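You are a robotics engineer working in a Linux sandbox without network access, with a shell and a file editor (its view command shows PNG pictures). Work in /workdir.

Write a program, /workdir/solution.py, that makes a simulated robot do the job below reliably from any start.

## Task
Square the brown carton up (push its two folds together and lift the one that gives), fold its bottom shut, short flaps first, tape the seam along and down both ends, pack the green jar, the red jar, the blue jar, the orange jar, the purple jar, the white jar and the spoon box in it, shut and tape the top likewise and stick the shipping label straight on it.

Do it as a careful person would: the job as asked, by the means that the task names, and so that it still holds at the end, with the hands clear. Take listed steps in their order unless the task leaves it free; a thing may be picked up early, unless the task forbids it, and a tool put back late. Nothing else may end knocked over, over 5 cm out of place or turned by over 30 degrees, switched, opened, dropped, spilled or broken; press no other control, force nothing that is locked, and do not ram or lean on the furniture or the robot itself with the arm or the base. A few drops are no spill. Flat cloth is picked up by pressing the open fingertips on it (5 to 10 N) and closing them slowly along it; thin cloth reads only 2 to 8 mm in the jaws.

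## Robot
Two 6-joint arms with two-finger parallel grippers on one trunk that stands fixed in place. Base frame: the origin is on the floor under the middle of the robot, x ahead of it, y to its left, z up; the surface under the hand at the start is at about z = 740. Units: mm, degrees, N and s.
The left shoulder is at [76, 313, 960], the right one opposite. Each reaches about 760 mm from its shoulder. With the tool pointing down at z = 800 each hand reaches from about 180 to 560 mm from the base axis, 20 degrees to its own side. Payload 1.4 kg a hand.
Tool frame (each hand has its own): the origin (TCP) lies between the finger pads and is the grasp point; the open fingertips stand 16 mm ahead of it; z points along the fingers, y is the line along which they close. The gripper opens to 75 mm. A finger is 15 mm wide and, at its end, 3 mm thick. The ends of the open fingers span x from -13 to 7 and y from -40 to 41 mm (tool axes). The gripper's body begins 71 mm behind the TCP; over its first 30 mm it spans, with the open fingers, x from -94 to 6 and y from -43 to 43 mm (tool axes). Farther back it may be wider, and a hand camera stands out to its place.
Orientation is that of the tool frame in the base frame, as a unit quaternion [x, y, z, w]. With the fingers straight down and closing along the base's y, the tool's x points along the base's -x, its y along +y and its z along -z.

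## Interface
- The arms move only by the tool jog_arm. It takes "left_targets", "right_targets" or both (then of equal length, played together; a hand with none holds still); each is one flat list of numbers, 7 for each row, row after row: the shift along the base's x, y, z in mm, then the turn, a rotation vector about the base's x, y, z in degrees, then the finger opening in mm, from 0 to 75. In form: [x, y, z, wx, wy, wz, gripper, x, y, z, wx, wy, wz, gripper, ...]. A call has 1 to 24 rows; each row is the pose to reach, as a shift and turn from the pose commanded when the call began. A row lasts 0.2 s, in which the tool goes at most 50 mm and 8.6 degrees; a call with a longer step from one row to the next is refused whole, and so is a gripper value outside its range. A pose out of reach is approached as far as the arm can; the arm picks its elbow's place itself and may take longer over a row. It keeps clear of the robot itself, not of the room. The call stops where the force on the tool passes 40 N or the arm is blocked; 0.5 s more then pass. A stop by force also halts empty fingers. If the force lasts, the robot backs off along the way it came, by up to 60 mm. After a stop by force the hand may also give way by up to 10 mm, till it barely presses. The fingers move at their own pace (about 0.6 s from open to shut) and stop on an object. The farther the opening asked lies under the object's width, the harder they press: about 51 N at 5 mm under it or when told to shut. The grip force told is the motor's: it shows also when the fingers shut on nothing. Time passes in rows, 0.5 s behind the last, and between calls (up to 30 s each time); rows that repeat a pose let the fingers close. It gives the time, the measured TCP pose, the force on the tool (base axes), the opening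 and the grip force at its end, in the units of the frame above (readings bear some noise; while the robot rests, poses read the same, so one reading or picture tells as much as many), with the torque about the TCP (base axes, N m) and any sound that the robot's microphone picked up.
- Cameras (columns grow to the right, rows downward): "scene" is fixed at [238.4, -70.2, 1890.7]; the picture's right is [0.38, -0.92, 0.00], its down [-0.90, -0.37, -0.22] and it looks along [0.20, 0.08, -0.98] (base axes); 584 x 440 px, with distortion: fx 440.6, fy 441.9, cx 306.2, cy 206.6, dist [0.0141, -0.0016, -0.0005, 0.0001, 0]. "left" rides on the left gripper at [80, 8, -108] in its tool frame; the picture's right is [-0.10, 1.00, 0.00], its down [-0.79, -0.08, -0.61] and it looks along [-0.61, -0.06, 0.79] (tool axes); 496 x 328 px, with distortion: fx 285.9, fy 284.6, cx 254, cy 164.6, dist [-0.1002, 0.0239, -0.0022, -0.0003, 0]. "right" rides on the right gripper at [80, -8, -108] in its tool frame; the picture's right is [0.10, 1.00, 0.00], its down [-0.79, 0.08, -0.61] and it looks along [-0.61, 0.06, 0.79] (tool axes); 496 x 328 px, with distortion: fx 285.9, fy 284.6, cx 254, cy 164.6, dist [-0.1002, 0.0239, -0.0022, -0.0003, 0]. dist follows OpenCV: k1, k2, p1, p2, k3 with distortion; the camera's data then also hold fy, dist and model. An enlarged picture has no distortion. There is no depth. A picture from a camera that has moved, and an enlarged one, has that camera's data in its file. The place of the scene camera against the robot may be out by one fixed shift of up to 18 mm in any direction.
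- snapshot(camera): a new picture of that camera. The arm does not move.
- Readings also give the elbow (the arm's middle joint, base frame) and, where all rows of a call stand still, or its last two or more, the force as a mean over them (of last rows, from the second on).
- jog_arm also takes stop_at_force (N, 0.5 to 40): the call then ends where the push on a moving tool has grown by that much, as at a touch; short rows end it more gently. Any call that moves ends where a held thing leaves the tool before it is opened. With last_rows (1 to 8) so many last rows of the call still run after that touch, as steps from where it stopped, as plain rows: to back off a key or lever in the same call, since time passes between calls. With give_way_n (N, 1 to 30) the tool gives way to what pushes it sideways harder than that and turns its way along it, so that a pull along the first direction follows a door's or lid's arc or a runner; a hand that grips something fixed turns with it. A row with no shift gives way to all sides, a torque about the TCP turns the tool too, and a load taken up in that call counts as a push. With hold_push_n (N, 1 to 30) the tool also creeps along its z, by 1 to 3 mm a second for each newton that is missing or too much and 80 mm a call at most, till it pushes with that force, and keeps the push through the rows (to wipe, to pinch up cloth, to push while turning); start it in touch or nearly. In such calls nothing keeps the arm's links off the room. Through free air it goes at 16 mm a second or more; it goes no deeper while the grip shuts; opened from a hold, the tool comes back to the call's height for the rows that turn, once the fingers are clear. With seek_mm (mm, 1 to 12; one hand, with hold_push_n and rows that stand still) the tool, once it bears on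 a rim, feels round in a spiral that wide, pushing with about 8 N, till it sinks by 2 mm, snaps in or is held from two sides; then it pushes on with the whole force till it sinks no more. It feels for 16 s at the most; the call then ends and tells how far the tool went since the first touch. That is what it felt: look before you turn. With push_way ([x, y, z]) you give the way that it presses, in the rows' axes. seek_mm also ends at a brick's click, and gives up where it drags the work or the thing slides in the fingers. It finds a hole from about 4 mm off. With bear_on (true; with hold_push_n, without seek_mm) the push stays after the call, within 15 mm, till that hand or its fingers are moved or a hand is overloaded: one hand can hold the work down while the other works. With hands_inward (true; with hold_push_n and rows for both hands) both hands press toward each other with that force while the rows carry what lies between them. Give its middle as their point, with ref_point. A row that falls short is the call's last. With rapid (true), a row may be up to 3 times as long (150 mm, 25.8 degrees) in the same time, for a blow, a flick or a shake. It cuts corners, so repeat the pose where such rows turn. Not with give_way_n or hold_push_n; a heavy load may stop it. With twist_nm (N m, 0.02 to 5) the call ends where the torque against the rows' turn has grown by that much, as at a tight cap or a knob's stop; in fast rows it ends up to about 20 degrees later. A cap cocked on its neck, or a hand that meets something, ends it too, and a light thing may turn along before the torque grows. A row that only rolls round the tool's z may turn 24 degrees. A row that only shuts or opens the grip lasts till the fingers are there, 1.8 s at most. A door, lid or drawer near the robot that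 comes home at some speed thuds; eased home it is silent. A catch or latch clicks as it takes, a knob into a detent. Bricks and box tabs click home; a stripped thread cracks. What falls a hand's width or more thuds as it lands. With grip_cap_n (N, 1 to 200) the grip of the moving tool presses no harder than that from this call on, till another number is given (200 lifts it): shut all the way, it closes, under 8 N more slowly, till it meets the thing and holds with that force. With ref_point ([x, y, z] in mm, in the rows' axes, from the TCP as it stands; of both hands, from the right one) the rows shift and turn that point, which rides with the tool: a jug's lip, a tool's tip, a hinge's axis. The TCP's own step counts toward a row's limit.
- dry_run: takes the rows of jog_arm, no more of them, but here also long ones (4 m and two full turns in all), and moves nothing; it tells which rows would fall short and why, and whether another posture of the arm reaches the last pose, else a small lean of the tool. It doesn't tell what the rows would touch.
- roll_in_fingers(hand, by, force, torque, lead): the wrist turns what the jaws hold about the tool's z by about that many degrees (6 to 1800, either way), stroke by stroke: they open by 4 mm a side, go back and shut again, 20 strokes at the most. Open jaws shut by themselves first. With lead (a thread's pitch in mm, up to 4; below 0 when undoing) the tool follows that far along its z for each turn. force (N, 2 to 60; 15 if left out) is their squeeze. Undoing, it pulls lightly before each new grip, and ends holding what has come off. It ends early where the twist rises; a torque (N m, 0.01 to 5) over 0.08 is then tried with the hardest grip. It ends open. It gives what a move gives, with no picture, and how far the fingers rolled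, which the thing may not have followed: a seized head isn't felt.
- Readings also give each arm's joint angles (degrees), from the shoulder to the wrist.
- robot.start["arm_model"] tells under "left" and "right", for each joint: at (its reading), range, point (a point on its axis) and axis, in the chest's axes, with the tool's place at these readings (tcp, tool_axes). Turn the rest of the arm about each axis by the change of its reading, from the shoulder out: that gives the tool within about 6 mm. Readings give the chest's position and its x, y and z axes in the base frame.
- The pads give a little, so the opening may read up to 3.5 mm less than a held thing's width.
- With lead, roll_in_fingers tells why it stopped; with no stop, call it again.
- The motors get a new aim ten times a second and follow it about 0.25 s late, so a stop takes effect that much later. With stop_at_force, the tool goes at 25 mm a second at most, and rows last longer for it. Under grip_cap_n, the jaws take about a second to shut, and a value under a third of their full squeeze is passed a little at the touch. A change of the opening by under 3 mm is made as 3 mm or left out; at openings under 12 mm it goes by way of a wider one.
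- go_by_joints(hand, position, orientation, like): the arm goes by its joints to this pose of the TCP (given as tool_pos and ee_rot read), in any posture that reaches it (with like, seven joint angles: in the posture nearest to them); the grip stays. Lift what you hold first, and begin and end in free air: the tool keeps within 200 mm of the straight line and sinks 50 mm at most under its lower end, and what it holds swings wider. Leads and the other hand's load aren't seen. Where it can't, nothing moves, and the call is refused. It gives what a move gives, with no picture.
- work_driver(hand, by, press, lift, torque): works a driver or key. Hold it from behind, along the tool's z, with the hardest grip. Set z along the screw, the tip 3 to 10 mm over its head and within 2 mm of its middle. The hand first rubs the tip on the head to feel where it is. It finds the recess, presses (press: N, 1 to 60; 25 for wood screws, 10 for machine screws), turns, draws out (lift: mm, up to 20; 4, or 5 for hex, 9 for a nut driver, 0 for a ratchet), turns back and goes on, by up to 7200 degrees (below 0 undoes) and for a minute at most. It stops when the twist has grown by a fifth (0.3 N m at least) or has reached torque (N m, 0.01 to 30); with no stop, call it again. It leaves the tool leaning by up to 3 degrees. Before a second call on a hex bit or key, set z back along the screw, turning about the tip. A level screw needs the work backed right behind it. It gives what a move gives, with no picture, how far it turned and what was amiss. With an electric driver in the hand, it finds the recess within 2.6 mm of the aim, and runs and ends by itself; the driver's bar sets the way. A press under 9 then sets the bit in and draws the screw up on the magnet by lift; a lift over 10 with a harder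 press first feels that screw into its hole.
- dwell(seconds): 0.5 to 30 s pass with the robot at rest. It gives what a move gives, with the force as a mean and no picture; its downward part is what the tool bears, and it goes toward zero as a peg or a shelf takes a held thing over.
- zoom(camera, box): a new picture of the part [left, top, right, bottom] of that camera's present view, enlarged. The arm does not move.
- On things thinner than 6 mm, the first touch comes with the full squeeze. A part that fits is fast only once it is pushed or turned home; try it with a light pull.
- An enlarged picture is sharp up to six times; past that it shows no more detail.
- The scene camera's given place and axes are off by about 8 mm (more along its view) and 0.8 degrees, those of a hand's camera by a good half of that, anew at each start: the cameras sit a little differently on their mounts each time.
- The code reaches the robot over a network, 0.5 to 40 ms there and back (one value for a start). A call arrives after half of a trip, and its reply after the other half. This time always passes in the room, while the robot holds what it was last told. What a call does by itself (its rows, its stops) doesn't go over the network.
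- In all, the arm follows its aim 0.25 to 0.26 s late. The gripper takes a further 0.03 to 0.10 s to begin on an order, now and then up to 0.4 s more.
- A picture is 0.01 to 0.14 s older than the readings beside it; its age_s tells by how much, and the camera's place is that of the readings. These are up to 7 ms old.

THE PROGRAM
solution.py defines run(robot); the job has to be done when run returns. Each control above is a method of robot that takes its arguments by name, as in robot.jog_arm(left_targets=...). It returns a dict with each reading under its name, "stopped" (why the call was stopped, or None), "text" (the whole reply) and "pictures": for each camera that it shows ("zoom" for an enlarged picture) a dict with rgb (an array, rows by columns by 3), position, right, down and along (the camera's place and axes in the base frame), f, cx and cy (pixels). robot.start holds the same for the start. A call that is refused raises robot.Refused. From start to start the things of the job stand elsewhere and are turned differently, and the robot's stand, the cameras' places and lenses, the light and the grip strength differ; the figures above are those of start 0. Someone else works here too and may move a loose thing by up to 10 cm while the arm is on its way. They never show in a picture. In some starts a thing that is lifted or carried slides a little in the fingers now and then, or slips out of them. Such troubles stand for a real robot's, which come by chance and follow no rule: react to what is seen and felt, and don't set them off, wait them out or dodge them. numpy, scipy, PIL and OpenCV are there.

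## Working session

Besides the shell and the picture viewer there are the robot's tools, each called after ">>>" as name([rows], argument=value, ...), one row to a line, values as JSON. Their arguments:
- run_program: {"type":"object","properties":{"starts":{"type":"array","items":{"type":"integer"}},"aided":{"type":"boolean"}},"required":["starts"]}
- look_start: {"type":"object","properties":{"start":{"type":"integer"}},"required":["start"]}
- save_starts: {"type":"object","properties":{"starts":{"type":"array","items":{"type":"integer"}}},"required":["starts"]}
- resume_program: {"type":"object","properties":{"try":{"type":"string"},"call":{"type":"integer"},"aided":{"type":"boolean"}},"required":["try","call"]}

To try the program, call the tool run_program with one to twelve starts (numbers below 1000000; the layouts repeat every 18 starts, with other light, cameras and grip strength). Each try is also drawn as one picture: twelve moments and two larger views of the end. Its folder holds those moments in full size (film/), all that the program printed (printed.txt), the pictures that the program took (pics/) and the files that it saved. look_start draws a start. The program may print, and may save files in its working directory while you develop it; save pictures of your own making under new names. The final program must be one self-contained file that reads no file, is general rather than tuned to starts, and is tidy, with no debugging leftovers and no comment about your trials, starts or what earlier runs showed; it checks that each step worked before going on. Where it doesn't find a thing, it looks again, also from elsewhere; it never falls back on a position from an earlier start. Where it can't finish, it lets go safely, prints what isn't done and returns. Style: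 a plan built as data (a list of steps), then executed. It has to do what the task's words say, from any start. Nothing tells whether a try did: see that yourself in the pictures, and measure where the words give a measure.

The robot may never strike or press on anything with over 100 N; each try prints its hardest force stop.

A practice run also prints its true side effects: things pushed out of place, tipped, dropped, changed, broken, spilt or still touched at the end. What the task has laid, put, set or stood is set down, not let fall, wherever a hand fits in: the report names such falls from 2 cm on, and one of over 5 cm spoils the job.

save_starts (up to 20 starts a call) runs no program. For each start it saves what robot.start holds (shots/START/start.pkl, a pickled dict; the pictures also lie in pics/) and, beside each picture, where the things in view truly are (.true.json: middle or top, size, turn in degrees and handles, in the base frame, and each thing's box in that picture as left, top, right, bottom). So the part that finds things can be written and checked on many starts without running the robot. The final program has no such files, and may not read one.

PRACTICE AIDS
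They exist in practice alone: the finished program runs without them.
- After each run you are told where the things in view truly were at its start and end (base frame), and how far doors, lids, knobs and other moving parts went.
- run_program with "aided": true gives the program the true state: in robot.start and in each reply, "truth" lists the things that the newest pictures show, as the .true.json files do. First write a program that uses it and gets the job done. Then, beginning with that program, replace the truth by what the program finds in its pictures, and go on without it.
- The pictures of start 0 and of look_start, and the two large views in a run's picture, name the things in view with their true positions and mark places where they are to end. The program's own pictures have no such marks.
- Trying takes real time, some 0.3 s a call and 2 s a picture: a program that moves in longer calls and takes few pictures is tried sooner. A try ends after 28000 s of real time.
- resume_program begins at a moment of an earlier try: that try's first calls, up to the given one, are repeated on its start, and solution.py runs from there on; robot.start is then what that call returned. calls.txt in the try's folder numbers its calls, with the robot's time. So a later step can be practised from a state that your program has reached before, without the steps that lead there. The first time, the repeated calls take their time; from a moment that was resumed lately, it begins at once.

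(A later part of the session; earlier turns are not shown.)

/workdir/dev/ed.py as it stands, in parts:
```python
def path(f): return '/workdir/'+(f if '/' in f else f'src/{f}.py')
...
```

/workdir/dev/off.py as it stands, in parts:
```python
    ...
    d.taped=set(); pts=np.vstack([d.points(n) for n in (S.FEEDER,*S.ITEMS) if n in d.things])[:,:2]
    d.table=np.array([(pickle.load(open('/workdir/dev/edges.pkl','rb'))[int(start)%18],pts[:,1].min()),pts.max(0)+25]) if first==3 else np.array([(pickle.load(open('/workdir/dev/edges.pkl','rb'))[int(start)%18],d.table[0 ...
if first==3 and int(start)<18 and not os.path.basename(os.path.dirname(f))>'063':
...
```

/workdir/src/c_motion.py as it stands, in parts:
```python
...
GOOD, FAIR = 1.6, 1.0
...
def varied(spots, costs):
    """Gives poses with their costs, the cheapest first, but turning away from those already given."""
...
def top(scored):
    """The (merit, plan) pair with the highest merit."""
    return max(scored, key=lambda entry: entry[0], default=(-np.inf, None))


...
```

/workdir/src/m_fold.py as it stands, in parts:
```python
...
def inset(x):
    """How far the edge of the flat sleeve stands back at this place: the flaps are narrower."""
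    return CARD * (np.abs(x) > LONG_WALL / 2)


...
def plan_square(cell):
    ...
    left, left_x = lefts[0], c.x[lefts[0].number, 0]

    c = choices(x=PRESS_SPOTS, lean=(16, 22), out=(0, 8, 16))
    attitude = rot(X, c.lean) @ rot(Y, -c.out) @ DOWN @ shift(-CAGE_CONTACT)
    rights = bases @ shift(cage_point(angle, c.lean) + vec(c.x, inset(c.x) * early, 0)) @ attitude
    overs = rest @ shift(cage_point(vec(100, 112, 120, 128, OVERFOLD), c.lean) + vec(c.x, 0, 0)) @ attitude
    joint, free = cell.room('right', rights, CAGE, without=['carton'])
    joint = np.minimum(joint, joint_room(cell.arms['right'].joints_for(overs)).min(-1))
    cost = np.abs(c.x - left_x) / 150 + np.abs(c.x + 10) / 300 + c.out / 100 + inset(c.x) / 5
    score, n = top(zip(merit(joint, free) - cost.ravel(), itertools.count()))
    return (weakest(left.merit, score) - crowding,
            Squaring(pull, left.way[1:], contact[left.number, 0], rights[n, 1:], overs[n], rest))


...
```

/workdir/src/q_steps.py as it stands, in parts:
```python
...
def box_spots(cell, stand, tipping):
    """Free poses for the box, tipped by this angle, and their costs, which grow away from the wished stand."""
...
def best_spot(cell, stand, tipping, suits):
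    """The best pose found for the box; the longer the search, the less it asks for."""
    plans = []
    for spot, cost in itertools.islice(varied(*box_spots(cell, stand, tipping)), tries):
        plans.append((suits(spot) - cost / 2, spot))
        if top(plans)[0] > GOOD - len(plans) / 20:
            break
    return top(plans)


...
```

```bash
cd /workdir; cat src/c_motion.py
```

```text
# ---------------------------------------------------------------------------------------------
# Moving the arms. Aims are true poses; the errors of the readings and the give of the soft
# joints under a load or a wanted push are made up for in the commands.
# ---------------------------------------------------------------------------------------------

Aim = namedtuple('Aim', 'pose opening force', defaults=(None, (0, 0, 0)))
Option = namedtuple('Option', 'merit number way opening')
FULL_GRIP = 200
Load = namedtuple('Load', 'name way opening grasp width weight middle balls grip', defaults=(FULL_GRIP,))
NO_LOAD = Load(None, None, 0, np.eye(4), 0, 0, 0 * Z, np.zeros((0, 4)))
GUN, FEEDER, LABEL = 'tape gun', 'label feeder', 'label'
ROWS_PER_CALL, ROW_SHIFT, ROW_TURN = 24, 48, 8.3
GOOD, FAIR = 1.6, 1.0
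HOME = vec(-10, -5, 95, 70, 90, 0)
TRUNK_FRONT = 156
TRUNK = [block(np.eye(4), (-200, -490, 780), (TRUNK_FRONT, 490, 856)), drum(shift(-80, 0, 850), 68, 1000)]
MOUNTS = [drum(shift(base - 110 * Z), 56, 162) for base in BASE.values()]


JOINTS, CAMERA, FOOT = slice(0, 6), slice(6, 12), slice(12, 18)
USUAL_ERRORS = np.r_[np.zeros(16), -0.7, 0]


def foot_error(hand, errors):
    return shift(BASE[hand]) @ twist(errors[..., FOOT]) @ shift(-BASE[hand])


def true_pose(hand, joints, errors):
    """Where the tool is at these readings, given the errors of the joints, the camera and the arm's foot."""
    return foot_error(hand, errors) @ forward(hand, joints + errors[..., JOINTS] + flex(hand, joints))


class Arm:
    """One arm: what it reads, what it was told, and how its readings err."""

    def __init__(self, hand, reply):
        self.hand, self.errors, self.load, self.contact = hand, USUAL_ERRORS, NO_LOAD, TIP * Z
        self.read(reply)
        self.opening, self.mount = 75, inv(self.reading) @ camera_pose(reply['pictures'][hand])
        self.sight = HandView(self, reply['pictures'][hand])
        self.accept()
        self.stopped = False

    def read(self, reply):
        self.joints = np.delete(np.array(reply[self.hand + '_joint angles'], float), 2)
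        self.reading = shift(reply[self.hand + '_tool_pos'])
        self.reading[:3, :3] = Rotation.from_quat(reply[self.hand + '_ee_rot']).as_matrix()
        self.width = reply[self.hand + '_width']

    def accept(self):
        """After a stop the robot takes the measured pose as the commanded one."""
        self.command, self.aim, self.force, self.stopped = self.reading, self.pose, np.zeros(3), True

    @property
    def pose(self):
        rounding = place(self.reading) - place(forward(self.hand, self.joints))
        return shift(rounding) @ true_pose(self.hand, self.joints, self.errors)

    def joints_for(self, pose):
        return inverse(self.hand, inv(foot_error(self.hand, self.errors)) @ pose) - self.errors[JOINTS]

    def pose_for(self, joints):
        return foot_error(self.hand, self.errors) @ forward(self.hand, joints + self.errors[JOINTS])

    def lead(self, joints, force):
        """How far the command must lead the joints to bear the load and push with this force."""
        frames = link_frames(self.hand, joints)
        tool = frames[5] @ shift(WRIST_TO_TCP)
        torque = (joint_torques(self.hand, frames, at(tool, self.contact), force)
                  + joint_torques(self.hand, frames, at(tool @ inv(self.load.grasp), self.load.middle), self.load.weight * Z))
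        return np.degrees(torque / STIFFNESS)

    def command_for(self, pose, force):
        joints = self.joints_for(pose)
        joints = joints - flex(self.hand, joints)
        expect((joints > JOINT_LOW - 2).all() and (joints < JOINT_HIGH + 2).all(), f'the {self.hand} arm cannot reach')
        return forward(self.hand, np.clip(joints + self.lead(joints, force), JOINT_LOW + 0.3, JOINT_HIGH - 0.3))

    def push(self):
        """The force that the contact point exerts, from how far the joints trail the command."""
        idle = self.lead(self.joints, np.zeros(3))
        trail = inverse(self.hand, self.command) - self.joints - idle
        return np.linalg.lstsq((self.lead(self.joints, np.eye(3)) - idle).T, trail, rcond=None)[0]

    def trunk_room(self, joints):
        """The room from the trunk as the robot itself reckons it, by its readings."""
        return gap(arm_balls(self.hand, forward(self.hand, joints), 75)[..., 3:, :], TRUNK + MOUNTS) - 14

    def balls(self, pose=None, opening=None):
        pose = self.aim if pose is None else pose
        own = arm_balls(self.hand, pose, self.opening if opening is None else opening)
        return np.concatenate([own, carried(pose @ inv(self.load.grasp), self.load.balls)], -2)


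class Cell:
    """The robot in its room."""

    def __init__(self, robot):
        self.robot = robot
        self.arms = {hand: Arm(hand, robot.start) for hand in HANDS}
        self.things = {'table': [block(np.eye(4), (-300, -1500, 600), (1500, 1500, TABLE))], 'robot': TRUNK}
        self.flat, self.sleeve, self.opened, self.squeezes = None, None, FLAT_ANGLE, []
        self.box, self.or_else, self.upper, self.lower, self.bottom_up = None, [], UPRIGHT, UPRIGHT, False
        self.poses, self.packed, self.handled, self.lost, self.taped, self.sounds = {}, {}, set(), set(), set(), ''
        self.gun_home = self.board = self.table = self.scene = self.survey = None
        self.scene_error, self.views, self.doubted = np.eye(4), [], {}

    def call(self, control, **arguments):
        reply = getattr(self.robot, control)(**arguments)
        self.sounds += ' '.join(re.findall('heard.*', reply['text']))
        if 'left_joint angles' in reply:
            for arm in self.arms.values():
                arm.read(reply)
        return reply

    def set_box(self, pose=None, upper=None):
        """Notes where the box is and how its flaps stand; a box that is turned over swaps its two ends."""
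        self.box = self.box if pose is None else pose
        self.upper = self.upper if upper is None else tuple(upper)
        if self.box[2, 2] < -0.5:
            self.box, self.upper, self.lower = self.box @ rot(X, 180), self.lower, self.upper
            self.bottom_up = not self.bottom_up
        self.things['carton'] = box_solids(self.box, self.upper, self.lower)

    def set_sleeve(self, base, angle):
        self.sleeve, self.opened, self.things['carton'] = base, angle, sleeve_solids(base, angle)

    def set_thing(self, name, pose):
        solids = gun_solids(pose) if name == GUN else feeder_solids(pose) if name == FEEDER else item_solids(name, pose)
        self.poses[name], self.things[name] = pose, solids

    def points(self, name):
        return np.vstack([corners(solid) for solid in self.things[name]])

    def inside_table(self, points):
        """How far points lie inside the part of the table that is known: from its edge to the farthest things."""
        return np.minimum(points[..., :2] - self.table[0], self.table[1] - points[..., :2]).min(-1)

    def supposed(self, without=(), box=None, upper=None):
        """A copy to plan with: without some things, or with the box or its flaps set otherwise."""
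        cell = copy.copy(self)
        cell.things = {name: solids for name, solids in self.things.items() if name not in without}
        cell.poses, cell.or_else = dict(self.poses), []
        if box is not None or upper is not None:
            cell.set_box(box, upper)
        return cell

    def solids(self, *without):
        return [solid for name, parts in self.things.items() if name not in without for solid in parts]

    def move(self, speed=30, hold=0, stop_at_force=None, grip_cap_n=None, **ways):
        """Takes each named hand through its aims, in step with the other, at `speed` mm a row.

        Tells whether a touch ended the move; any other stop is trouble.
        """
        ways = {hand: [way] if isinstance(way, Aim) else list(way) for hand, way in ways.items()}
        now = {hand: Aim(self.arms[hand].aim, self.arms[hand].opening, self.arms[hand].force)
               for hand in ways}
        rows = []
        for aims in zip(*ways.values()):
            goal = {hand: Aim(now[hand].pose if aim.pose is None else aim.pose,
                              now[hand].opening if aim.opening is None else aim.opening,
                              np.asarray(aim.force, float)) for hand, aim in zip(ways, aims)}
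            count = max(max(norm(place(goal[hand].pose) - place(now[hand].pose)) / speed,
                            norm(turn_between(now[hand].pose, goal[hand].pose)) / min(7.5, speed / 3),
                            norm(goal[hand].force - now[hand].force) / 4, 1) for hand in ways)
            for share in np.linspace(0, 1, int(count + 0.99) + 1)[1:]:
                rows.append({hand: Aim(blend(now[hand].pose, goal[hand].pose, share), goal[hand].opening,
                                       now[hand].force + share * (goal[hand].force - now[hand].force))
                             for hand in ways})
            now = goal
        return self.play(rows + rows[-1:] * hold, stop_at_force=stop_at_force, grip_cap_n=grip_cap_n)

    def play(self, rows, **options):
        """Sends rows of aims to the robot, adding rows wherever a step would be too long."""
        hands = list(rows[0])
        commands, last = [], {hand: self.arms[hand].command for hand in hands}
        for row in rows:
            goal = {hand: self.arms[hand].command_for(aim.pose, aim.force) for hand, aim in row.items()}
            count = max(max(norm(place(goal[hand]) - place(last[hand])) / ROW_SHIFT,
                            norm(turn_between(last[hand], goal[hand])) / ROW_TURN) for hand in hands)
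            commands += [(row, {hand: blend(last[hand], goal[hand], share) for hand in hands})
                         for share in np.linspace(0, 1, int(count) + 2)[1:]]
            last = goal
        options = {name: value for name, value in options.items() if value}
        for first in range(0, len(commands), ROWS_PER_CALL):
            part = commands[first:first + ROWS_PER_CALL]
            for hand in hands:
                start = self.arms[hand].command
                options[hand + '_targets'] = [
                    float(number) for row, poses in part for number in
                    (*place(poses[hand] - start), *turn_between(start, poses[hand]), row[hand].opening)]
            reply = self.call('jog_arm', **options)
            row, poses = part[-1]
            for hand in hands:
                arm = self.arms[hand]
                (arm.aim, arm.opening, arm.force), arm.command = row[hand], poses[hand]
            if reply['stopped'] or re.search('commanded pose is now|out of reach', reply['text']):
                for hand in hands:
                    self.arms[hand].accept()
                if 'stop_at_force' in options and not re.search('limit|left the tool', str(reply['stopped'])):
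                    return True
                raise Trouble(reply['stopped'] or 'an arm fell short of its aim')
        return False

    def felt(self, hand):
        """The mean force that a resting hand exerts on its surroundings, less what it carries."""
        reply = self.call('dwell', seconds=0.6)
        return -np.array(reply[hand + '_mean force']) - self.arms[hand].load.weight * Z

    def press(self, hand, direction, force, most=20):
        """Creeps on in this direction until the hand presses with the force; tells how far it went."""
        arm, gone = self.arms[hand], 0
        while gone < most and (missing := force - self.felt(hand) @ direction) > 0:
            step = np.clip(missing / 3, 0.7, 2)
            gone += step
            self.move(**{hand: Aim(shift(step * direction) @ arm.aim, None, arm.force)})
        return gone

    def catch_up(self, hand, direction):
        """Where the contact point has been held back from its aim, goes on in this direction till it is there."""
        arm = self.arms[hand]
        goal = at(arm.aim, arm.contact)
        for _ in range(3):
            behind = (goal - at(arm.pose, arm.contact)) @ direction
            print('behind', round(behind, 1), end=' ')  #dbg
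            if behind < 6:
                break
            self.move(speed=8, hold=1, **{hand: Aim(shift(min(behind, 10) * direction) @ arm.aim, None, arm.force)})

    def grip(self, hand, opening, force=None):
        arm = self.arms[hand]
        self.move(hold=3, grip_cap_n=force, **{hand: Aim(None, opening, arm.force)})
        return arm.width

    def room(self, hand, poses, opening, without=(), touched=(), pushed=()):
        """Joint room (degrees) and free room (mm) of ways (n, k, 4, 4) for one hand.

        Things named in `without` are left out. The fingertips may reach the solids in `touched`,
        the whole fingers those in `pushed`.
        """
        arm = self.arms[hand]
        joints = arm.joints_for(poses)
        joint = joint_room(joints).min(-1)
        free, opening = np.full(len(poses), -99.0), np.broadcast_to(opening, poses.shape[:2])
        solids, near = self.solids('table', *without), [*touched, *self.things['table']]
        for part in portions(np.flatnonzero(joint > 3), 400 // poses.shape[1]):
            tools = poses[part]
            body = body_balls(hand, inverse(hand, tools))
            free[part] = np.min([gap(body, [*solids, *near, *pushed]), arm.trunk_room(joints[part]),
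                                 gap(carried(tools, finger_balls(opening[part])), solids),
                                 3 * gap(carried(tools, finger_balls(opening[part], 6)), near)], 0).min(-1)
        return joint, free

    def options(self, hand, poses, opening, cost=0, **scene):
        """The feasible ones of several ways (n, k, 4, 4) for one hand, the best first."""
        merits = merit(*self.room(hand, poses, opening, **scene)) - np.ravel(cost)
        opening = np.broadcast_to(opening, poses.shape[:2])
        return [Option(merits[n], n, poses[n], opening[n]) for n in np.argsort(-merits) if np.isfinite(merits[n])]

    def pair(self, left=None, right=None):
        """The best options for two hands that keep apart, and their merit; a hand with none stands still."""
        options = {hand: given[:40] if given is not None else
                   [Option(2.3, 0, self.arms[hand].aim[None], self.arms[hand].opening)]
                   for hand, given in zip(HANDS, (left, right))}
        balls = {hand: [arm_balls(hand, option.way, option.opening) for option in options[hand]] for hand in HANDS}
        sums = sorted(((weakest(a.merit, b.merit), i, j) for i, a in enumerate(options['left'])
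                       for j, b in enumerate(options['right'])), reverse=True)
        record, picks = -np.inf, None
        for total, i, j in sums[:600]:
            if total <= record:
                break
            apart = arms_apart(balls['left'][i], balls['right'][j]).min()
            if apart > 6 and (score := total - max(0, 0.7 - apart / 35)) > record:
                record, picks = score, {'left': options['left'][i], 'right': options['right'][j]}
        return record, picks

    def choose(self, hand, poses, opening, cost=0, **scene):
        """The best of several ways for one hand, with the other standing still."""
        return best(self.pair(**{hand: self.options(hand, poses, opening, cost, **scene)}))[hand]

    def travel(self, hand, pose, opening=None, without=()):
        """Takes a hand to a pose by a way that keeps clear of everything known, slowly where that is near."""
        arm = self.arms[hand]
        opening = arm.opening if opening is None else opening
        solids, other = self.solids(*without), self.arms[OTHER[hand]].balls()

        def clearance(joints):
            balls = arm.balls(arm.pose_for(joints), max(opening, arm.opening))
            return np.min([gap(balls, solids), arms_apart(balls, other) - 5, arm.trunk_room(joints)], 0)

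        ends = np.array([arm.aim, pose])
        raised = shift(0, 0, vec(0, 50, 110, 190))[:, None] @ ends
        backed = ends @ shift(0, 0, vec(-40, -100))[:, None]
        plain = np.vstack([arm.joints_for(np.concatenate([raised, backed]).reshape(-1, 4, 4)), HOME])
        for wanted, count in ((30, 25), (15, 25), (5, 25), (5, 150)):
            corners = find_way(scatter(plain, count), clearance, wanted)
            if corners is not None:
                break
        expect(corners is not None, f'no free way for the {hand} arm')
        rows = []
        for a, b in zip(corners, corners[1:]):
            joints = np.linspace(a, b, 30)
            poses, pace = arm.pose_for(joints), np.clip(0.8 * clearance(joints), 9, 25 if arm.load.weight else 40)
            spans = np.maximum(norm(np.diff(place(poses), axis=0)) / pace[1:],
                               norm(turn_between(poses[:-1], poses[1:])) / np.minimum(pace[1:] / 3, 7.5))
            times = np.r_[0, np.cumsum(spans + 1e-6)]
            shares = np.interp(np.linspace(0, times[-1], int(times[-1]) + 2)[1:], times, np.linspace(0, 1, 30))
            poses = arm.pose_for(a + (b - a) * np.r_[shares, 1][:, None])
            rows += [{hand: Aim(step, opening, np.zeros(3))} for step in poses]
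        self.play(rows)

    def go_home(self, *hands):
        for hand in hands:
            self.travel(hand, self.arms[hand].pose_for(HOME))
            if self.arms[hand].stopped:
                self.renew_command(hand)

    def renew_command(self, hand):
        """Gives the command as a whole pose: rows only tell changes, and a stop leaves it in doubt."""
        arm = self.arms[hand]
        before = place(arm.reading - arm.command), turn_between(arm.command, arm.reading)  #dbg
        self.call('go_by_joints', hand=hand, position=place(arm.command).tolist(),
                  orientation=Rotation.from_matrix(arm.command[:3, :3]).as_quat().tolist(),
                  like=np.insert(arm.joints, 2, 0).tolist())
        print('renewed', hand, *before, place(arm.reading - arm.command), turn_between(arm.command, arm.reading))  #dbg
        arm.stopped = False


def scatter(nodes, count):
    """These joint-space nodes, with more of them round the first two and between those and the home posture."""
    middles = np.array([nodes[0], nodes[1], *[(nodes[0] + nodes[1] + HOME) / 3] * 3, (nodes[0] + nodes[1]) / 2])
    spread = np.random.default_rng(0).normal(0, vec(10, 10, 25, 25, 25, 15)[:, None], (count, 6, 6))
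    return np.vstack([nodes, *(middles + spread)])


def find_way(nodes, clearance, wanted):
    """The shortest chain of joint-space nodes from node 0 to node 1 that has enough room.

    Near the two ends, which may lie close to things, the room only has to grow steadily.
    """
    weights, ends = vec(1, 1, 1, 0.5, 0.5, 0.3), nodes[:2]
    at_ends, checked = clearance(ends) - 3, set()

    def roomy(joints):
        from_ends = norm((joints[:, None] - ends) * weights)
        return clearance(joints) >= np.minimum(wanted, (at_ends + from_ends * wanted / 12).min(-1))

    nodes = np.vstack([ends, nodes[2:][(joint_room(nodes[2:]) > 4) & roomy(nodes[2:])]])
    lengths = norm((nodes[:, None] - nodes) * weights)
    costs = 10 + lengths + lengths ** 2 * len(nodes) / 50000
    for _ in range(100 + len(nodes)):
        total, before = sparse.csgraph.dijkstra(costs, indices=1, return_predecessors=True)
        if not np.isfinite(total[0]):
            return None
        chain = [0]
        while chain[-1] != 1:
            chain.append(before[chain[-1]])
        edges = set(zip(chain, chain[1:])) - checked
        blocked = [(a, b) for a, b in edges if not roomy(np.linspace(nodes[a], nodes[b], 5 + int(lengths[a, b] / 1.5))).all()]
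        if not blocked:
            return nodes[chain]
        checked |= edges
        for a, b in blocked:
            costs[a, b] = costs[b, a] = np.inf
    return None


def merit(joint, free):
    """How good a way with this joint room and free room is; about 2 where both are ample."""
    score = np.interp(joint, (3, 6, 12), (-0.5, 0.5, 1)) + np.minimum(free / 15, 1)
    score = score + (np.minimum(joint, 30) + np.minimum(free, 40)) / 300
    return np.where((joint > 3) & (free > 0), score, -np.inf)


def varied(spots, costs):
    """Gives poses with their costs, the cheapest first, but turning away from those already given."""
    order = costs.copy()
    for _ in spots:
        number = np.argmin(order)
        yield spots[number], costs[number]
        apart = norm(place(spots - spots[number])) + 3 * norm(turn_between(spots, spots[number]))
        order += np.where(apart < 1, np.inf, 0.4 * np.exp(-(apart / 45) ** 2))


def weakest(*merits):
    """The merit of several ways that are all needed."""
    return (min(merits) + sum(merits) / len(merits)) / 2


def top(scored):
    """The (merit, plan) pair with the highest merit."""
    return max(scored, key=lambda entry: entry[0], default=(-np.inf, None))


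def best(*scored):
    score, plan = top(scored)
    expect(np.isfinite(score), 'there is no room for the hands', NoRoom)
    return plan
```

```bash
cd /workdir; cat > /tmp/e.py <<'EOF'
import sys; sys.path.insert(0,'/workdir/dev'); from ed import *
sub('q_steps','''    for spot, cost in itertools.islice(varied(*box_spots(cell, stand, tipping)), tries):
        plans.append((suits(spot) - cost / 2, spot))
        if top(plans)[0] > GOOD - len(plans) / 20:
''','''    for spot, cost in itertools.islice(varied(*box_spots(cell, stand, tipping)), 150):
        plans.append((suits(spot) - cost / 2, spot))
        if top(plans)[0] > (GOOD - len(plans) / 20 if len(plans) < 36 else -np.inf):
''')
sub('m_fold','+ c.out / 100 + inset(c.x) / 5','+ c.out / 100 + inset(c.x) / 2.3')
EOF
python3 /tmp/e.py; cat src/g_find.py; cat src/h_survey.py
```

```text
# ---------------------------------------------------------------------------------------------
# Finding things: their outlines are laid over the patches of their colour
# ---------------------------------------------------------------------------------------------

TINTS = {'card': (0.18, 0.25), 'card in glare': (0.18, 0.25), 'slate': (-0.08, -0.11, -0.23), 'sauce': (0.15, 0.38),
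         'yellow': (0.14, 0.86, -0.08), 'green': (-0.55, 0.53, -0.18), 'red': (1.0, 0.05, -0.2),
         'blue': (-0.47, -0.48, -0.165), 'orange': (0.57, 0.7, -0.135), 'purple': (0.36, -0.63, -0.15)}


def likeness(tints, colour):
    """From 1 where a tint is of this colour, or of one of these, to -1 where it is of another."""
    if isinstance(colour, tuple):
        return np.max([likeness(tints, one) for one in colour], 0)
    if colour == 'white':
        return np.clip(np.minimum(2 - norm(tints[..., :2]) / 0.07, 2 + tints[..., 2] / 0.04), -1, 1)
    wanted, least = np.float32(TINTS[colour]), 0.68 if colour == 'card' else 0.5
    tints = tints[..., :len(wanted)]
    strength = tints @ wanted / (wanted @ wanted)
    aside = norm(tints - strength[..., None] * wanted) / norm(wanted)
    return np.clip(4 * np.min([strength - least, 2.3 - strength, 0.5 * strength + 0.1 - aside], 0), -1, 1)


class Outline:
    """Lays the outline of a thing over views.

    Its shape maps numbers to solids, and to others that hide them; `firmness` holds each number toward 0.
    """

    def __init__(self, views, colour, shape, masks, firmness=0):
        self.views, self.shape, self.firmness = views, shape, firmness
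        self.likeness = [likeness(view.tints(), colour) * view.clear * (1 - grown(view.covered(map(corners, masks)), 3))
                         for view in views]

    def sums(self, numbers):
        """For each row of numbers, the sum of the likeness within the outline."""
        solids, hiding = self.shape(*np.transpose(numbers))
        hulls = [np.broadcast_to(points, (len(numbers), *points.shape[-2:])) for points in map(corners, solids + hiding)]
        totals = np.zeros(len(numbers))
        for view, image in zip(self.views, self.likeness):
            canvas = np.zeros(image.shape, 'uint8')
            for row, parts in enumerate(zip(*map(view.project, hulls))):
                for number, pixels in enumerate(parts):
                    paint(canvas, pixels, int(number < len(solids)))
                left, top, width, height = cv2.boundingRect(canvas)
                window = np.s_[top:top + height, left:left + width]
                totals[row] += np.einsum('ij,ij', image[window], canvas[window])
                canvas[window] = 0
        return totals

    def worth(self, numbers):
        return self.sums(numbers) - np.minimum(self.firmness * numbers ** 2, 150).sum(-1)

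    def fit(self, starts, steps, halvings=7):
        """The numbers of the most worth, searched from the best of the `starts` in ever finer steps."""
        numbers, steps = starts[self.worth(starts).argmax()], np.diag(steps)[np.flatnonzero(steps)]
        for scale in 0.5 ** np.arange(halvings):
            for _ in range(10):
                here, *around = self.worth(numbers + scale * np.vstack([0 * numbers, steps, -steps]))
                more, less = np.split(np.array(around), 2)
                if max(around) <= here:
                    break
                moves = np.where(more > less, 1, -1) * (np.maximum(more, less) > here)
                moves = np.array([moves, moves * (np.maximum(more, less) == max(around))])
                tries = numbers + scale * moves @ steps
                numbers = tries[self.worth(tries).argmax()]
        return numbers

    def agreement(self, numbers):
        """The share of the outline along which the colour does end."""
        steps = []
        for view, likeness in zip(self.views, self.likeness):
            shown, hiding = (view.covered(map(corners, solids)) for solids in self.shape(*numbers))
            inside, seen = shown & ~hiding, np.float32(likeness != 0)
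            (near, near_weight), (far, far_weight) = (
                [cv2.blur(image * side, (11, 11))[grown(inside, 1) > inside] for image in (likeness, seen)]
                for side in (inside, 1 - inside))
            both = np.minimum(near_weight, far_weight) > 0.3
            steps += list(near[both] / near_weight[both] - far[both] / far_weight[both])
        return (np.array(steps) > 0.45).sum() / (len(steps) + 10)


class Wireframe(Outline):
    """Also lays the rims of a thing's thin panels over the edges in the views."""

    SPAN = np.linspace(-0.88, 0.88, 8)
    RIMS = np.array([vec(SPAN, 0, 1), vec(1, 0, SPAN), vec(-1, 0, SPAN), vec(SPAN, 0, -1)])

    def __init__(self, plainness, views, *more):
        super().__init__(views, *more)
        self.plainness, self.edges = np.array(plainness)[..., None], [view.edges() for view in views]

    def rims(self, numbers):
        """For each row of numbers and each panel: the length of its rims that is borne out, and that is in sight."""
        panels, _ = self.shape(*np.transpose(numbers))
        poses = np.stack(np.broadcast_arrays(*(panel.pose for panel in panels)), 1)
        halves, back = np.array([panel.half for panel in panels])[:, None], np.linalg.inv(poses)
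        lines = at(poses[:, :, None, None], self.RIMS * halves[:, None])
        local = np.float32(lines.reshape(len(poses), 1, -1, 3) @ np.swapaxes(back[..., :3, :3], -1, -2)
                           + place(back)[:, :, None])
        borne = in_sight = 0
        for view, edges in zip(self.views, self.edges):
            eye = np.float32(at(back, place(view.pose)))[:, :, None]
            behind = -local[..., 1] * np.sign(eye[..., 1])
            crossing = local + (eye - local) * (behind / (np.abs(behind) + np.abs(eye[..., 1])))[..., None]
            hidden = ((behind > 2.5) & (np.abs(crossing) < halves)[..., ::2].all(-1)).any(1)
            support, lengths = view.trace(edges, lines)
            lengths = lengths * self.plainness * ~hidden.reshape(lengths.shape)
            borne, in_sight = borne + (support * lengths).sum((-1, -2)), in_sight + lengths.sum((-1, -2))
        return borne, in_sight

    def sums(self, numbers):
        borne, in_sight = self.rims(numbers)
        return (borne - in_sight / 4).sum(-1) + super().sums(numbers) / 12


class Marked(Outline):
    """Also lays the outline of a part of the thing over the patches of that part's own colour."""

    def __init__(self, part, *more):
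        super().__init__(*more)
        self.part = part

    def sums(self, numbers):
        return super().sums(numbers) + 2 * self.part.sums(numbers)


def moved(pose, x, y, yaw):
    """A pose shifted over the table and turned about the upright through its origin."""
    return shift(place(pose) + vec(x, y, 0)) @ rot(Z, yaw) @ shift(-place(pose)) @ pose


def around(reach, step, yaws=(0,), more=0):
    """Starts for a search: shifts up to this far, turns, and `more` numbers that begin at 0."""
    shifts = np.arange(-(reach // step), reach // step + 1) * step
    return np.pad(np.hstack(choices(x=shifts, y=shifts, yaw=yaws)), ((0, 0), (0, more)))


LID_RADIUS, LID_HEIGHT = 22, 12


def lid_maps(views, grid, step):
    """For a level grid: how round an edge runs about each point at a lid's radius, and the tint within."""
    span = np.arange(-(26 // step), 26 // step + 1) * step
    offsets = span + 1j * span[:, None]
    ring = np.exp(-((np.abs(offsets) - LID_RADIUS) / max(1, step)) ** 2 + 2j * np.angle(offsets))
    ring, disc = ring / np.abs(ring).sum(), np.float32(np.abs(offsets) < 15)
    rounds, tints, weights = 0, 0, 1e-6
    for view in views:
        image, seen = view.sample(view.tints() * np.float32([1, 1, 4]), grid), view.sample(view.clear, grid) > 0.99
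        down, right = np.gradient(image, step, axis=(0, 1))
        edges = ((right + 1j * down) ** 2).sum(-1)
        edges = seen * edges / (np.abs(edges) + 0.02 ** 2)
        weight = cv2.filter2D(np.float32(seen), -1, np.abs(ring)) ** 4 * unit(place(view.pose) - grid)[..., 2] ** 4
        rounds = rounds + weight * (cv2.filter2D(edges.real, -1, ring.real) + cv2.filter2D(edges.imag, -1, ring.imag))
        tints = tints + weight[..., None] * cv2.filter2D(image, -1, disc / disc.sum()) * vec(1, 1, 0.25)
        weights = weights + weight
    return rounds / np.maximum(weights, 0.2), tints / weights[..., None]


Found = namedtuple('Found', 'pose sure more agreement', defaults=((), 0))


def in_front(cell, name):
    """The solids that may hide a part of this thing."""
    return cell.solids('table', 'board', 'clutter', 'unknown', name)


def outline_search(cell, name, colour, shape, yaws, angles=()):
    """A search for a thing near a pose. Its shape may take angles too, which are near the given ones."""
    def search(views, near, reach=110):
        outline = Outline(views, colour,
                          lambda x, y, yaw, *more: shape(moved(near, x, y, yaw), *map(np.add, more, angles)),
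                          in_front(cell, name), np.array([0, 0, 0] + [0.15] * len(angles)))
        numbers = outline.fit(around(reach, 22, yaws, len(angles)), [12, 12, 6] + [8] * len(angles))
        agreement = outline.agreement(numbers)
        print(f'<{name} {agreement:.2f}>', end='')  #dbg
        return Found(moved(near, *numbers[:3]), agreement > 0.66, numbers[3:] + angles, agreement)
    return search


def lid_scores(cell, name, rounds, tints, grid):
    """How much each point of the grid looks like the middle of this jar's lid."""
    return np.minimum(rounds, rounds * likeness(tints, name.split()[0])) * (cell.inside_table(grid) > -30)


def lies(pose):
    return pose[2, 2] < 0.5


def may_lie(cell, name):
    return name in cell.lost or name in cell.poses and lies(cell.poses[name])


def lid_search(cell, name, views, near, reach=125):
    """A search for a standing jar."""
    grid = plane_grid(shift(place(near) + (JAR_HEIGHT - JAR_RADIUS * (1 - near[2, 2])) * Z), reach + 30, reach + 30, 1)
    scores = lid_scores(cell, name, *lid_maps(views, grid, 1), grid) * (norm(grid - grid.mean((0, 1))) < reach + 4)
    pose = shift(grid.reshape(-1, 3)[scores.argmax()] - JAR_HEIGHT * Z)
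    return Found(pose, scores.max() > 0.62, agreement=scores.max())


def fallen_search(cell, name, views, near, reach=125):
    """A search for a jar that has slipped out of a hand, and may lie on its side."""
    def jar(x, y, yaw, tilt):
        middle = vec(x, y, JAR_HEIGHT / 2 + (JAR_RADIUS - JAR_HEIGHT / 2) * sin(tilt))
        return on_table(*place(near)[:2]) @ shift(middle) @ rot(Z, yaw) @ rot(Y, tilt) @ shift(0, 0, -JAR_HEIGHT / 2)

    def above(low, *numbers):
        return [drum(jar(*numbers) @ shift(0, 0, low), JAR_RADIUS - 1, JAR_HEIGHT - low)], []

    standing, colour, masks = lid_search(cell, name, views, near, reach), name.split()[0], in_front(cell, name)
    if standing.sure:
        return standing
    whole = Outline(views, ('sauce', colour), partial(above, 0), masks)
    marked = Marked(Outline(views, colour, partial(above, JAR_HEIGHT - LID_HEIGHT), masks),
                    views, ('sauce', colour), partial(above, 0), masks)
    middle = whole.fit(around(reach, 22, more=1), [12, 12, 0, 0], 2)
    upright, lying = (marked.fit(middle + around(8, 8, yaws, 1) + (0, 0, 0, tilt), [6, 6, tilt / 9, 0], 4)
                      for tilt, yaws in ((0, [0]), (90, range(0, 360, 30))))
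    area = 1 + sum(view.covered(map(corners, above(0, *lying)[0])).sum() for view in views)
    if_upright, if_lying = marked.sums(np.array([upright, lying])) / area
    print(f'<fallen {if_upright:.2f} {if_lying:.2f}>', end='')  #dbg
    if if_lying > 1.1 * if_upright and if_lying > standing.agreement:
        return Found(jar(*lying), if_lying > 0.52, agreement=if_lying)
    return standing if standing.agreement > if_upright else Found(jar(*upright), False, agreement=if_upright)


def item_search(cell, name):
    if name == SPOON_BOX:
        return outline_search(cell, name, 'yellow', lambda pose: (item_solids(name, pose), []), range(-90, 90, 30))
    return partial(fallen_search if may_lie(cell, name) else lid_search, cell, name)


def locate(cell, name, search, guess, hands, distance):
    """Looks for a thing where it should be, again from other sides, where something like it shows, and round about."""
    guesses = [moved(guess, x, y, 0) for x, y in ((0, 0), (0, 0), (130, 0), (0, -130), (-130, 0), (0, 130))]
    earlier, hints = [], []
    for _ in range(10):
        near, views = guesses.pop(0), []
        for hand in hands:
            views.append(look(cell, hand, at(near @ inv(guess), cell.points(name)), distance, name, unlike=views + earlier))
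            if hands.count(hand) == 1 or len(views) == len(hands):
                cell.go_home(hand)
        found, earlier, cell.views = search(views, near), views, views
        if found.sure and norm(place(found.pose - near)) < distance / 5:
            return found
        if found.sure or found.agreement > 0.25 and sum(norm(place(found.pose - hint)) < 20 for hint in hints) < 2:
            hints.append(found.pose)
            guesses.insert(0, found.pose)
        guesses = guesses or [guess]
    raise Trouble(f'the {name} is not to be seen')


def sleeve_search(cell, angle):
    return outline_search(cell, 'carton', 'card', lambda base, opened: (sleeve_solids(base, opened if angle > 10 else angle), []),
                          (-24, -12, 0, 12, 24), [angle])


def find_sleeve(cell):
    """Finds the lying sleeve, and how far it stands open."""
    def search(views, near):
        if cell.opened > FLAT_ANGLE:
            found = box_search(cell.supposed(box=near @ LYING))(views, near @ LYING)
            if found.sure and abs(found.more[0]) < 9:
                return Found(found.pose @ inv(LYING), True, [90])
        return max((sleeve_search(cell, angle)(views, near) for angle in angles), key=lambda found: found.agreement)

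    angles = (FLAT_ANGLE, 35, 60, 90) if cell.opened > FLAT_ANGLE else (FLAT_ANGLE,)
    cell.scene = overview(cell)
    found = locate(cell, 'carton', search, cell.sleeve, HANDS, 400)
    cell.set_sleeve(found.pose, found.more[0])
    follow_goods(cell)


def box_search(cell):
    """A search for the box near a pose, by its colour and its edges. It may be a little out of square."""
    def shape(near, x, y, yaw, skew, *bends):
        box = moved(near, x, y, yaw) @ (np.eye(4) + sin(skew)[..., None, None] * np.outer((1, 0, 0, 0), (0, 1, 0, 0)))
        inside = Solid(box @ rot(X, 90), vec(LONG, SHORT_WALL, SHORT) / 2)
        return [*box_solids(box, [*map(np.add, bends, cell.upper)], cell.lower), inside], []

    def search(views, near, reach=110):
        parts = partial(shape, near), in_front(cell, 'carton')
        patch = Outline(views, 'card', *parts)
        frame = Wireframe(plainness, views, 'card in glare', *parts, vec(0, 0, 0, 1, *[0.04] * 4))
        numbers = patch.fit(around(reach, 22, (-24, -12, 0, 12, 24), 5), [12, 12, 6, 0, 0, 0, 0, 0], 2)
        numbers = frame.fit(numbers + around(8, 4, (-2, 0, 2), 5), [3, 3, 2, 2, 0, 0, 0, 0], 2)
        for _ in range(2):
            for side in range(4 * free):
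                tries = np.tile(numbers, (38, 1))
                tries[1:, 4 + side] = np.arange(-80, 101, 5) - cell.upper[side]
                numbers = frame.fit(tries, [0], 0)
            numbers = frame.fit(numbers[None], [4, 4, 2, 2] + [4 * free] * 4, 4)
        borne, in_sight = frame.rims(numbers[None])
        support = borne.sum() / (in_sight.sum() + 200)
        print(f'<box {support:.2f} skew {numbers[3]:.0f}>', end='')  #dbg
        return Found(moved(near, *numbers[:3]), support > 0.38, numbers[3:] + (0, *cell.upper), frame.worth(numbers[None])[0])

    free, loose_flap, shut_flap = cell.upper != SHUT, (1, 1, 1, 0.5), (0, 0.5, 0.5, 0.5)
    plainness = ([loose_flap if free else shut_flap] * 4 + [(0, 0.5, 0.5, 0)] * 4
                 + [loose_flap if cell.lower != SHUT else shut_flap] * 4 + [(0, 0, 0, 0)])
    return search


def find_box(cell):
    """Finds the box and the angles of its upper flaps.

    It is also looked for in the states `or_else`, in case it did not follow the hands.
    """
    def search(views, near):
        finds = [(box_search(state)(views, shift(place(near - state.box) * (X + Y)) @ state.box), state)
                 for state in states]
        found, state = max(finds, key=lambda find: find[0].agreement * (1.11 if find[1] is cell else 1))
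        return found._replace(more=(found.more[1:], state))

    states = [cell, *(state for state in cell.or_else if state.upper != cell.upper or state.box is not cell.box)]
    cell.scene = overview(cell)
    found = locate(cell, 'carton', search, cell.box, HANDS, 400)
    seen, state = found.more
    print('seen', I(seen), end='')  #dbg
    cell.lower, cell.bottom_up, cell.or_else = state.lower, state.bottom_up, []
    cell.set_box(found.pose, np.where(np.abs(seen - state.upper) > 7, seen, state.upper))
    follow_goods(cell)


def gun_search(cell):
    def red_parts(gun):
        return [block(gun, (-58, -9.5, -13), (70, 9.5, 13)), drum(gun @ shift(128.7, 27.5, 24.5), 36, 1)], []
    return outline_search(cell, GUN, 'red', red_parts, range(-30, 31, 15))


def find_gun(cell):
    cell.set_thing(GUN, locate(cell, GUN, gun_search(cell), cell.poses[GUN], ['right'] * 2, 320).pose)
    if GUN not in cell.handled:
        cell.gun_home = cell.poses[GUN]


def label_search(cell):
    def feeder_round_label(label):
        return [block(label, (-24, -57, -LABEL_LEVEL), (84, 57, -1))], [label_solid(label)]
    return outline_search(cell, FEEDER, 'slate', feeder_round_label, range(-30, 31, 15))


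def find_label(cell):
    cell.set_thing(FEEDER, locate(cell, FEEDER, label_search(cell), cell.poses[FEEDER], ['right'] * 2, 250).pose)


def find_item(cell, name):
    hands = ['left'] * (1 + may_lie(cell, name))
    cell.set_thing(name, locate(cell, name, item_search(cell, name), cell.poses[name], hands, 260).pose)


def loose(cell):
    """The goods that stand on the table, the nearest to the work first."""
    return sorted(set(ITEMS) & set(cell.things), key=lambda name: norm(place(cell.poses[name]) - WORK))


def follow_goods(cell):
    """Follows up those goods that the last view from above shows at a new place."""
    for name in loose(cell):
        found = item_search(cell, name)([cell.scene], cell.poses[name])
        if found.sure and norm(place(found.pose - cell.poses[name])) > 18:
            print('watch', name, I(place(found.pose - cell.poses[name])))  #dbg
            cell.set_thing(name, found.pose)
            find_item(cell, name)


def colour_share(cell, colour, frame, half_x, half_y):
    """The largest share of a level patch that one of the last views shows in this colour."""
    grid = plane_grid(frame, half_x, half_y, 3)
    return max((view.sample(likeness(view.tints(), colour) * view.clear, grid) > 0.3).mean()
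               for view in (cell.scene, *cell.views))


def expect_unmoved(cell):
    """The last look before touching the carton: no card may show where there was none before."""
    before, now = cell.scene, overview(cell)
    was_card = ndimage.binary_fill_holes(grown(np.uint8(likeness(before.tints(), 'card') > -0.3), 2))
    now.hide(map(corners, in_front(cell, 'carton')), 4)
    near = grown(now.covered([cell.points('carton')]), 45) * now.clear * before.clear
    strayed = ndimage.binary_opening((likeness(now.tints(), 'card') * near > 0.3) & ~was_card)
    print('strayed', strayed.sum(), end=' ')  #dbg
    expect(strayed.sum() < 60, 'the carton has been moved')




# ---------------------------------------------------------------------------------------------
# Getting to know the table
# ---------------------------------------------------------------------------------------------

BOARD_LEAN, BOARD_SIZE, HIGHEST_THING = 57, vec(300, 420), 80
# Where to look first, from the middle of the flat carton.
BOARD_GUESS, GUN_GUESS, LABEL_GUESS = vec(265, 0, 0), vec(-50, -275, 0), vec(80, -430, 0)
Survey = namedtuple('Survey', 'views scene sightings on_carton')


def board_solid(foot, spare=0):
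    """The leaning instruction board and the room behind it, from the middle of its foot."""
    half = BOARD_SIZE[1] / 2 + 5 + 10 * spare
    return block(foot @ rot(Y, -BOARD_LEAN), (0, -half, -250), (BOARD_SIZE[0] + spare, half, spare))


def flat_middle(cell):
    return at(cell.sleeve, -SHORT / 2 * Y)


def fit_flat(cell, views, reach):
    found = sleeve_search(cell, FLAT_ANGLE)(views, cell.sleeve, reach)
    cell.set_sleeve(found.pose, FLAT_ANGLE)
    return found.sure


def correct(cell, views, errors):
    for hand, arm in cell.arms.items():
        arm.errors = errors[hand]
        arm.aim = true_pose(hand, inverse(hand, arm.command), arm.errors)
    for view in views:
        view.pose = view.corrected(errors[view.hand])


def fit_board(foot, points):
    """The middle of the board's foot, from points of its print."""
    def local(numbers):
        return at(inv(moved(foot, numbers[0], 0, numbers[1]) @ rot(Y, -BOARD_LEAN)), points)

    numbers = vec(0, 0)
    for scale in (30, 8, 2):
        numbers = least_squares(lambda numbers: local(numbers)[:, 2], numbers, loss='cauchy', f_scale=scale).x
    up, across, off = local(numbers).T
    across = np.sort(across[(np.abs(off) < 3) & (up > 25)])
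    expect(len(across) > 30, 'the board is not to be seen')
    return moved(foot, numbers[0], 0, numbers[1]) @ shift(0, across[[1, -2]].mean(), 0)


def calibrate(cell):
    """Finds the flat carton and the board, and with their help the errors of the arms' readings."""
    cell.things['unknown'] = [block(np.eye(4), (150, -1500, 700), (1500, 1500, TABLE + HIGHEST_THING + 10))]
    cell.things['board'] = [board_solid(on_table(520, 0), 50)]
    cell.go_home('right', 'left')
    views = []
    for hand in HANDS:
        views += [look(cell, hand, vec(x, -SIDE[hand] * y, TABLE)[None], 450, 'unknown') for x, y in ((450, 150), (350, 0))]
        cell.go_home(hand)
    cell.sleeve = on_table(390, 85)
    fit_flat(cell, views, 200)
    foot = shift(flat_middle(cell) + BOARD_GUESS)
    cell.things['board'] = [board_solid(foot, 55)]
    board = foot @ rot(Y, -BOARD_LEAN) @ shift(BOARD_SIZE[0] / 2, 0, 0)
    for hand in HANDS:
        views += varied_views(cell, hand, [at(cell.sleeve, (10, -135, FLAT_HEIGHT))], 7)
        views += varied_views(cell, hand, at(board, vec(-30, vec(-90, 90), 0)), 6)
        cell.go_home(hand)
    scene = overview(cell)
    grids = plane_grid(shift(flat_middle(cell) + FLAT_HEIGHT * Z), 180, 240, 0.8), plane_grid(board, 200, 300, 0.8)
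    sightings = match_up([*views, scene], grids)
    errors, points, misses = adjust(views, sightings)
    expect(len(points) > 100 and np.median(misses) < 0.5, 'the pictures do not agree with each other')
    correct(cell, views, errors)
    fit_flat(cell, views[:11], 66)
    cell.things['board'] = [board_solid(fit_board(foot, points[sightings.plane == 1]))]
    x, y, _ = at(inv(cell.sleeve), points).T
    on_carton = (sightings.plane == 0) & (np.abs(x) < LONG_WALL / 2) & (np.abs(y + SHORT) < LONG / 2)
    cell.survey = Survey(views, scene, sightings, on_carton)
    settle(cell)


def settle(cell, touches=()):
    """Works out the errors of the arms and the fixed camera, and with them the carton's and the board's places."""
    views, scene, sightings, on_carton = cell.survey
    errors, points, _ = adjust(views, sightings, on_carton, touches)
    correct(cell, views, errors)
    own = sightings.view == len(views)
    cell.scene_error = scene_error(scene, sightings.ray[own], points[sightings.point[own]])
    expect(fit_flat(cell, views[:11], 22), 'the flat carton is not to be seen')
    cell.flat = cell.sleeve
    cell.board = fit_board(shift(flat_middle(cell) + BOARD_GUESS), points[sightings.plane == 1])
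    cell.things['board'] = [board_solid(cell.board)]


def map_clutter(cell, views):
    """Blocks round whatever else stands on the goods' side of the table."""
    grid = plane_grid(shift(flat_middle(cell) + vec(120, 440, 55)), 260, 300, 5)
    odd = seen = 0
    for view in views:
        free = view.clear * (1 - grown(view.covered(map(corners, cell.solids('table', 'unknown'))), 4))
        weight = view.sample(free, grid) * unit(place(view.pose) - grid)[..., 2] ** 4
        odd, seen = odd + weight * (norm(view.sample(view.tints(), grid)[..., :2]) > 0.15), seen + weight
    patches, count = ndimage.label(ndimage.binary_opening(odd > 0.6 * seen + 0.05, iterations=2))
    spans = [(points.min(0), points.max(0)) for number in range(count) if len(points := grid[patches == number + 1]) > 120]
    return [block(np.eye(4), (*low[:2] - 5, TABLE), (*high[:2] + 5, TABLE + HIGHEST_THING - 8)) for low, high in spans]


def near_edge(cell, views):
    """How far ahead the table begins: the line across it along which most views show an edge."""
    ahead = np.arange(140, flat_middle(cell)[0] - 70, 2)
    lines = vec(ahead[:, None], np.arange(-400, 501, 30), TABLE)
    worth = 0
    for view in views:
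        bare = 1 - grown(view.covered(map(corners, cell.solids('table', 'unknown', 'board'))), 3)
        support, lengths = view.trace(view.edges() * bare[..., None], lines)
        worth = worth + ((support - 0.25) * lengths).sum(-1)
    return ahead[worth.argmax()]


def survey(cell):
    """Finds the tape gun, the label, the goods and what else stands near them."""
    middle = flat_middle(cell)
    cell.set_thing(GUN, shift(middle + GUN_GUESS + GUN_LEVEL * Z))
    find_gun(cell)
    cell.set_thing(FEEDER, shift(middle + LABEL_GUESS + LABEL_LEVEL * Z))
    find_label(cell)
    cell.table = np.array([(near_edge(cell, cell.survey.views), middle[1] - 200),
                           (place(cell.board)[0] + 120, middle[1] + 540)])
    region = on_table(*cell.table.mean(0))
    points = plane_grid(region, *np.diff(cell.table, axis=0)[0] / 2, 30).reshape(-1, 3)
    bare = gap(np.c_[points, 0 * points[:, 0]][:, None], cell.solids('table', 'unknown')) > 15
    views = scan(cell, 'left', points[bare] + JAR_HEIGHT * Z, 8)
    cell.go_home('left')
    grid = plane_grid(region @ shift(0, 0, JAR_HEIGHT), 320, 400, 2)
    rounds, tints = lid_maps(cell.survey.views + views, grid, 2)
    for name in ITEMS[:-1]:
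        scores = lid_scores(cell, name, rounds, tints, grid)
        print(name, round(scores.max(), 2), end=' ')  #dbg
        cell.set_thing(name, shift(grid.reshape(-1, 3)[scores.argmax()] - JAR_HEIGHT * Z))
        if scores.max() < 0.5:
            find_item(cell, name)
    found = item_search(cell, SPOON_BOX)(views, region, 330)
    cell.set_thing(SPOON_BOX, found.pose)
    if not found.sure:
        find_item(cell, SPOON_BOX)
    cell.things['clutter'] = map_clutter(cell, views)
    points = np.vstack([cell.points(name) for name in (FEEDER, *ITEMS)])[:, :2]
    cell.table = np.array([(near_edge(cell, cell.survey.views + views), points[:, 1].min()), points.max(0) + 25])
    del cell.things['unknown']


def touch_table(cell, hand, wish):
    """Presses the fingertips lightly on a bare spot near the wished one, and tells the joints' readings there."""
    c = choices(x=range(200, 620, 20), y=range(-500, 501, 20))
    spots = on_table(c.x, c.y, atan2(c.y - BASE[hand][1], c.x - BASE[hand][0]))
    costs = np.where(cell.inside_table(place(spots)) > 25, norm(place(spots) - wish) / 150, np.inf)
    above, near = cell.choose(hand, spots @ shift(0, 0, vec(70, 5)) @ DOWN @ shift(-TOUCH_POINT), 0, costs).way
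    cell.travel(hand, above, 0)
    expect(not cell.move(speed=5, hold=1, stop_at_force=22, **{hand: Aim(near)}), 'something is in the way')
    friction = max(0, -cell.felt(hand)[2])
    print('friction', round(friction, 1), end=' ')  #dbg
    expect(cell.press(hand, -Z, friction + 5, most=20) < 20, 'the fingertips did not meet the table')
    joints = cell.arms[hand].joints
    print('touch', hand, at(cell.arms[hand].pose, TOUCH_POINT))  #dbg
    cell.move(speed=20, **{hand: Aim(above)})
    return hand, joints


def feel_table(cell):
    """Touches the table near and far with each hand, which settles the fingertips' heights; a touch too early is left out."""
    touches = []
    for hand in HANDS:
        touches += [touch_table(cell, hand, flat_middle(cell) + vec(x, -SIDE[hand] * y, 0))
                    for x, y in ((-110, 220), (150, 130))]
        cell.go_home(hand)
    settle(cell, [(hand, joints) for hand, joints in touches
                  if at(true_pose(hand, joints, cell.arms[hand].errors), TOUCH_POINT)[2] < TABLE + 2.5])
    cell.survey = None
    print('after', [at(true_pose(h, j, cell.arms[h].errors), TOUCH_POINT)[2].round(1) for h, j in touches])  #dbg
```

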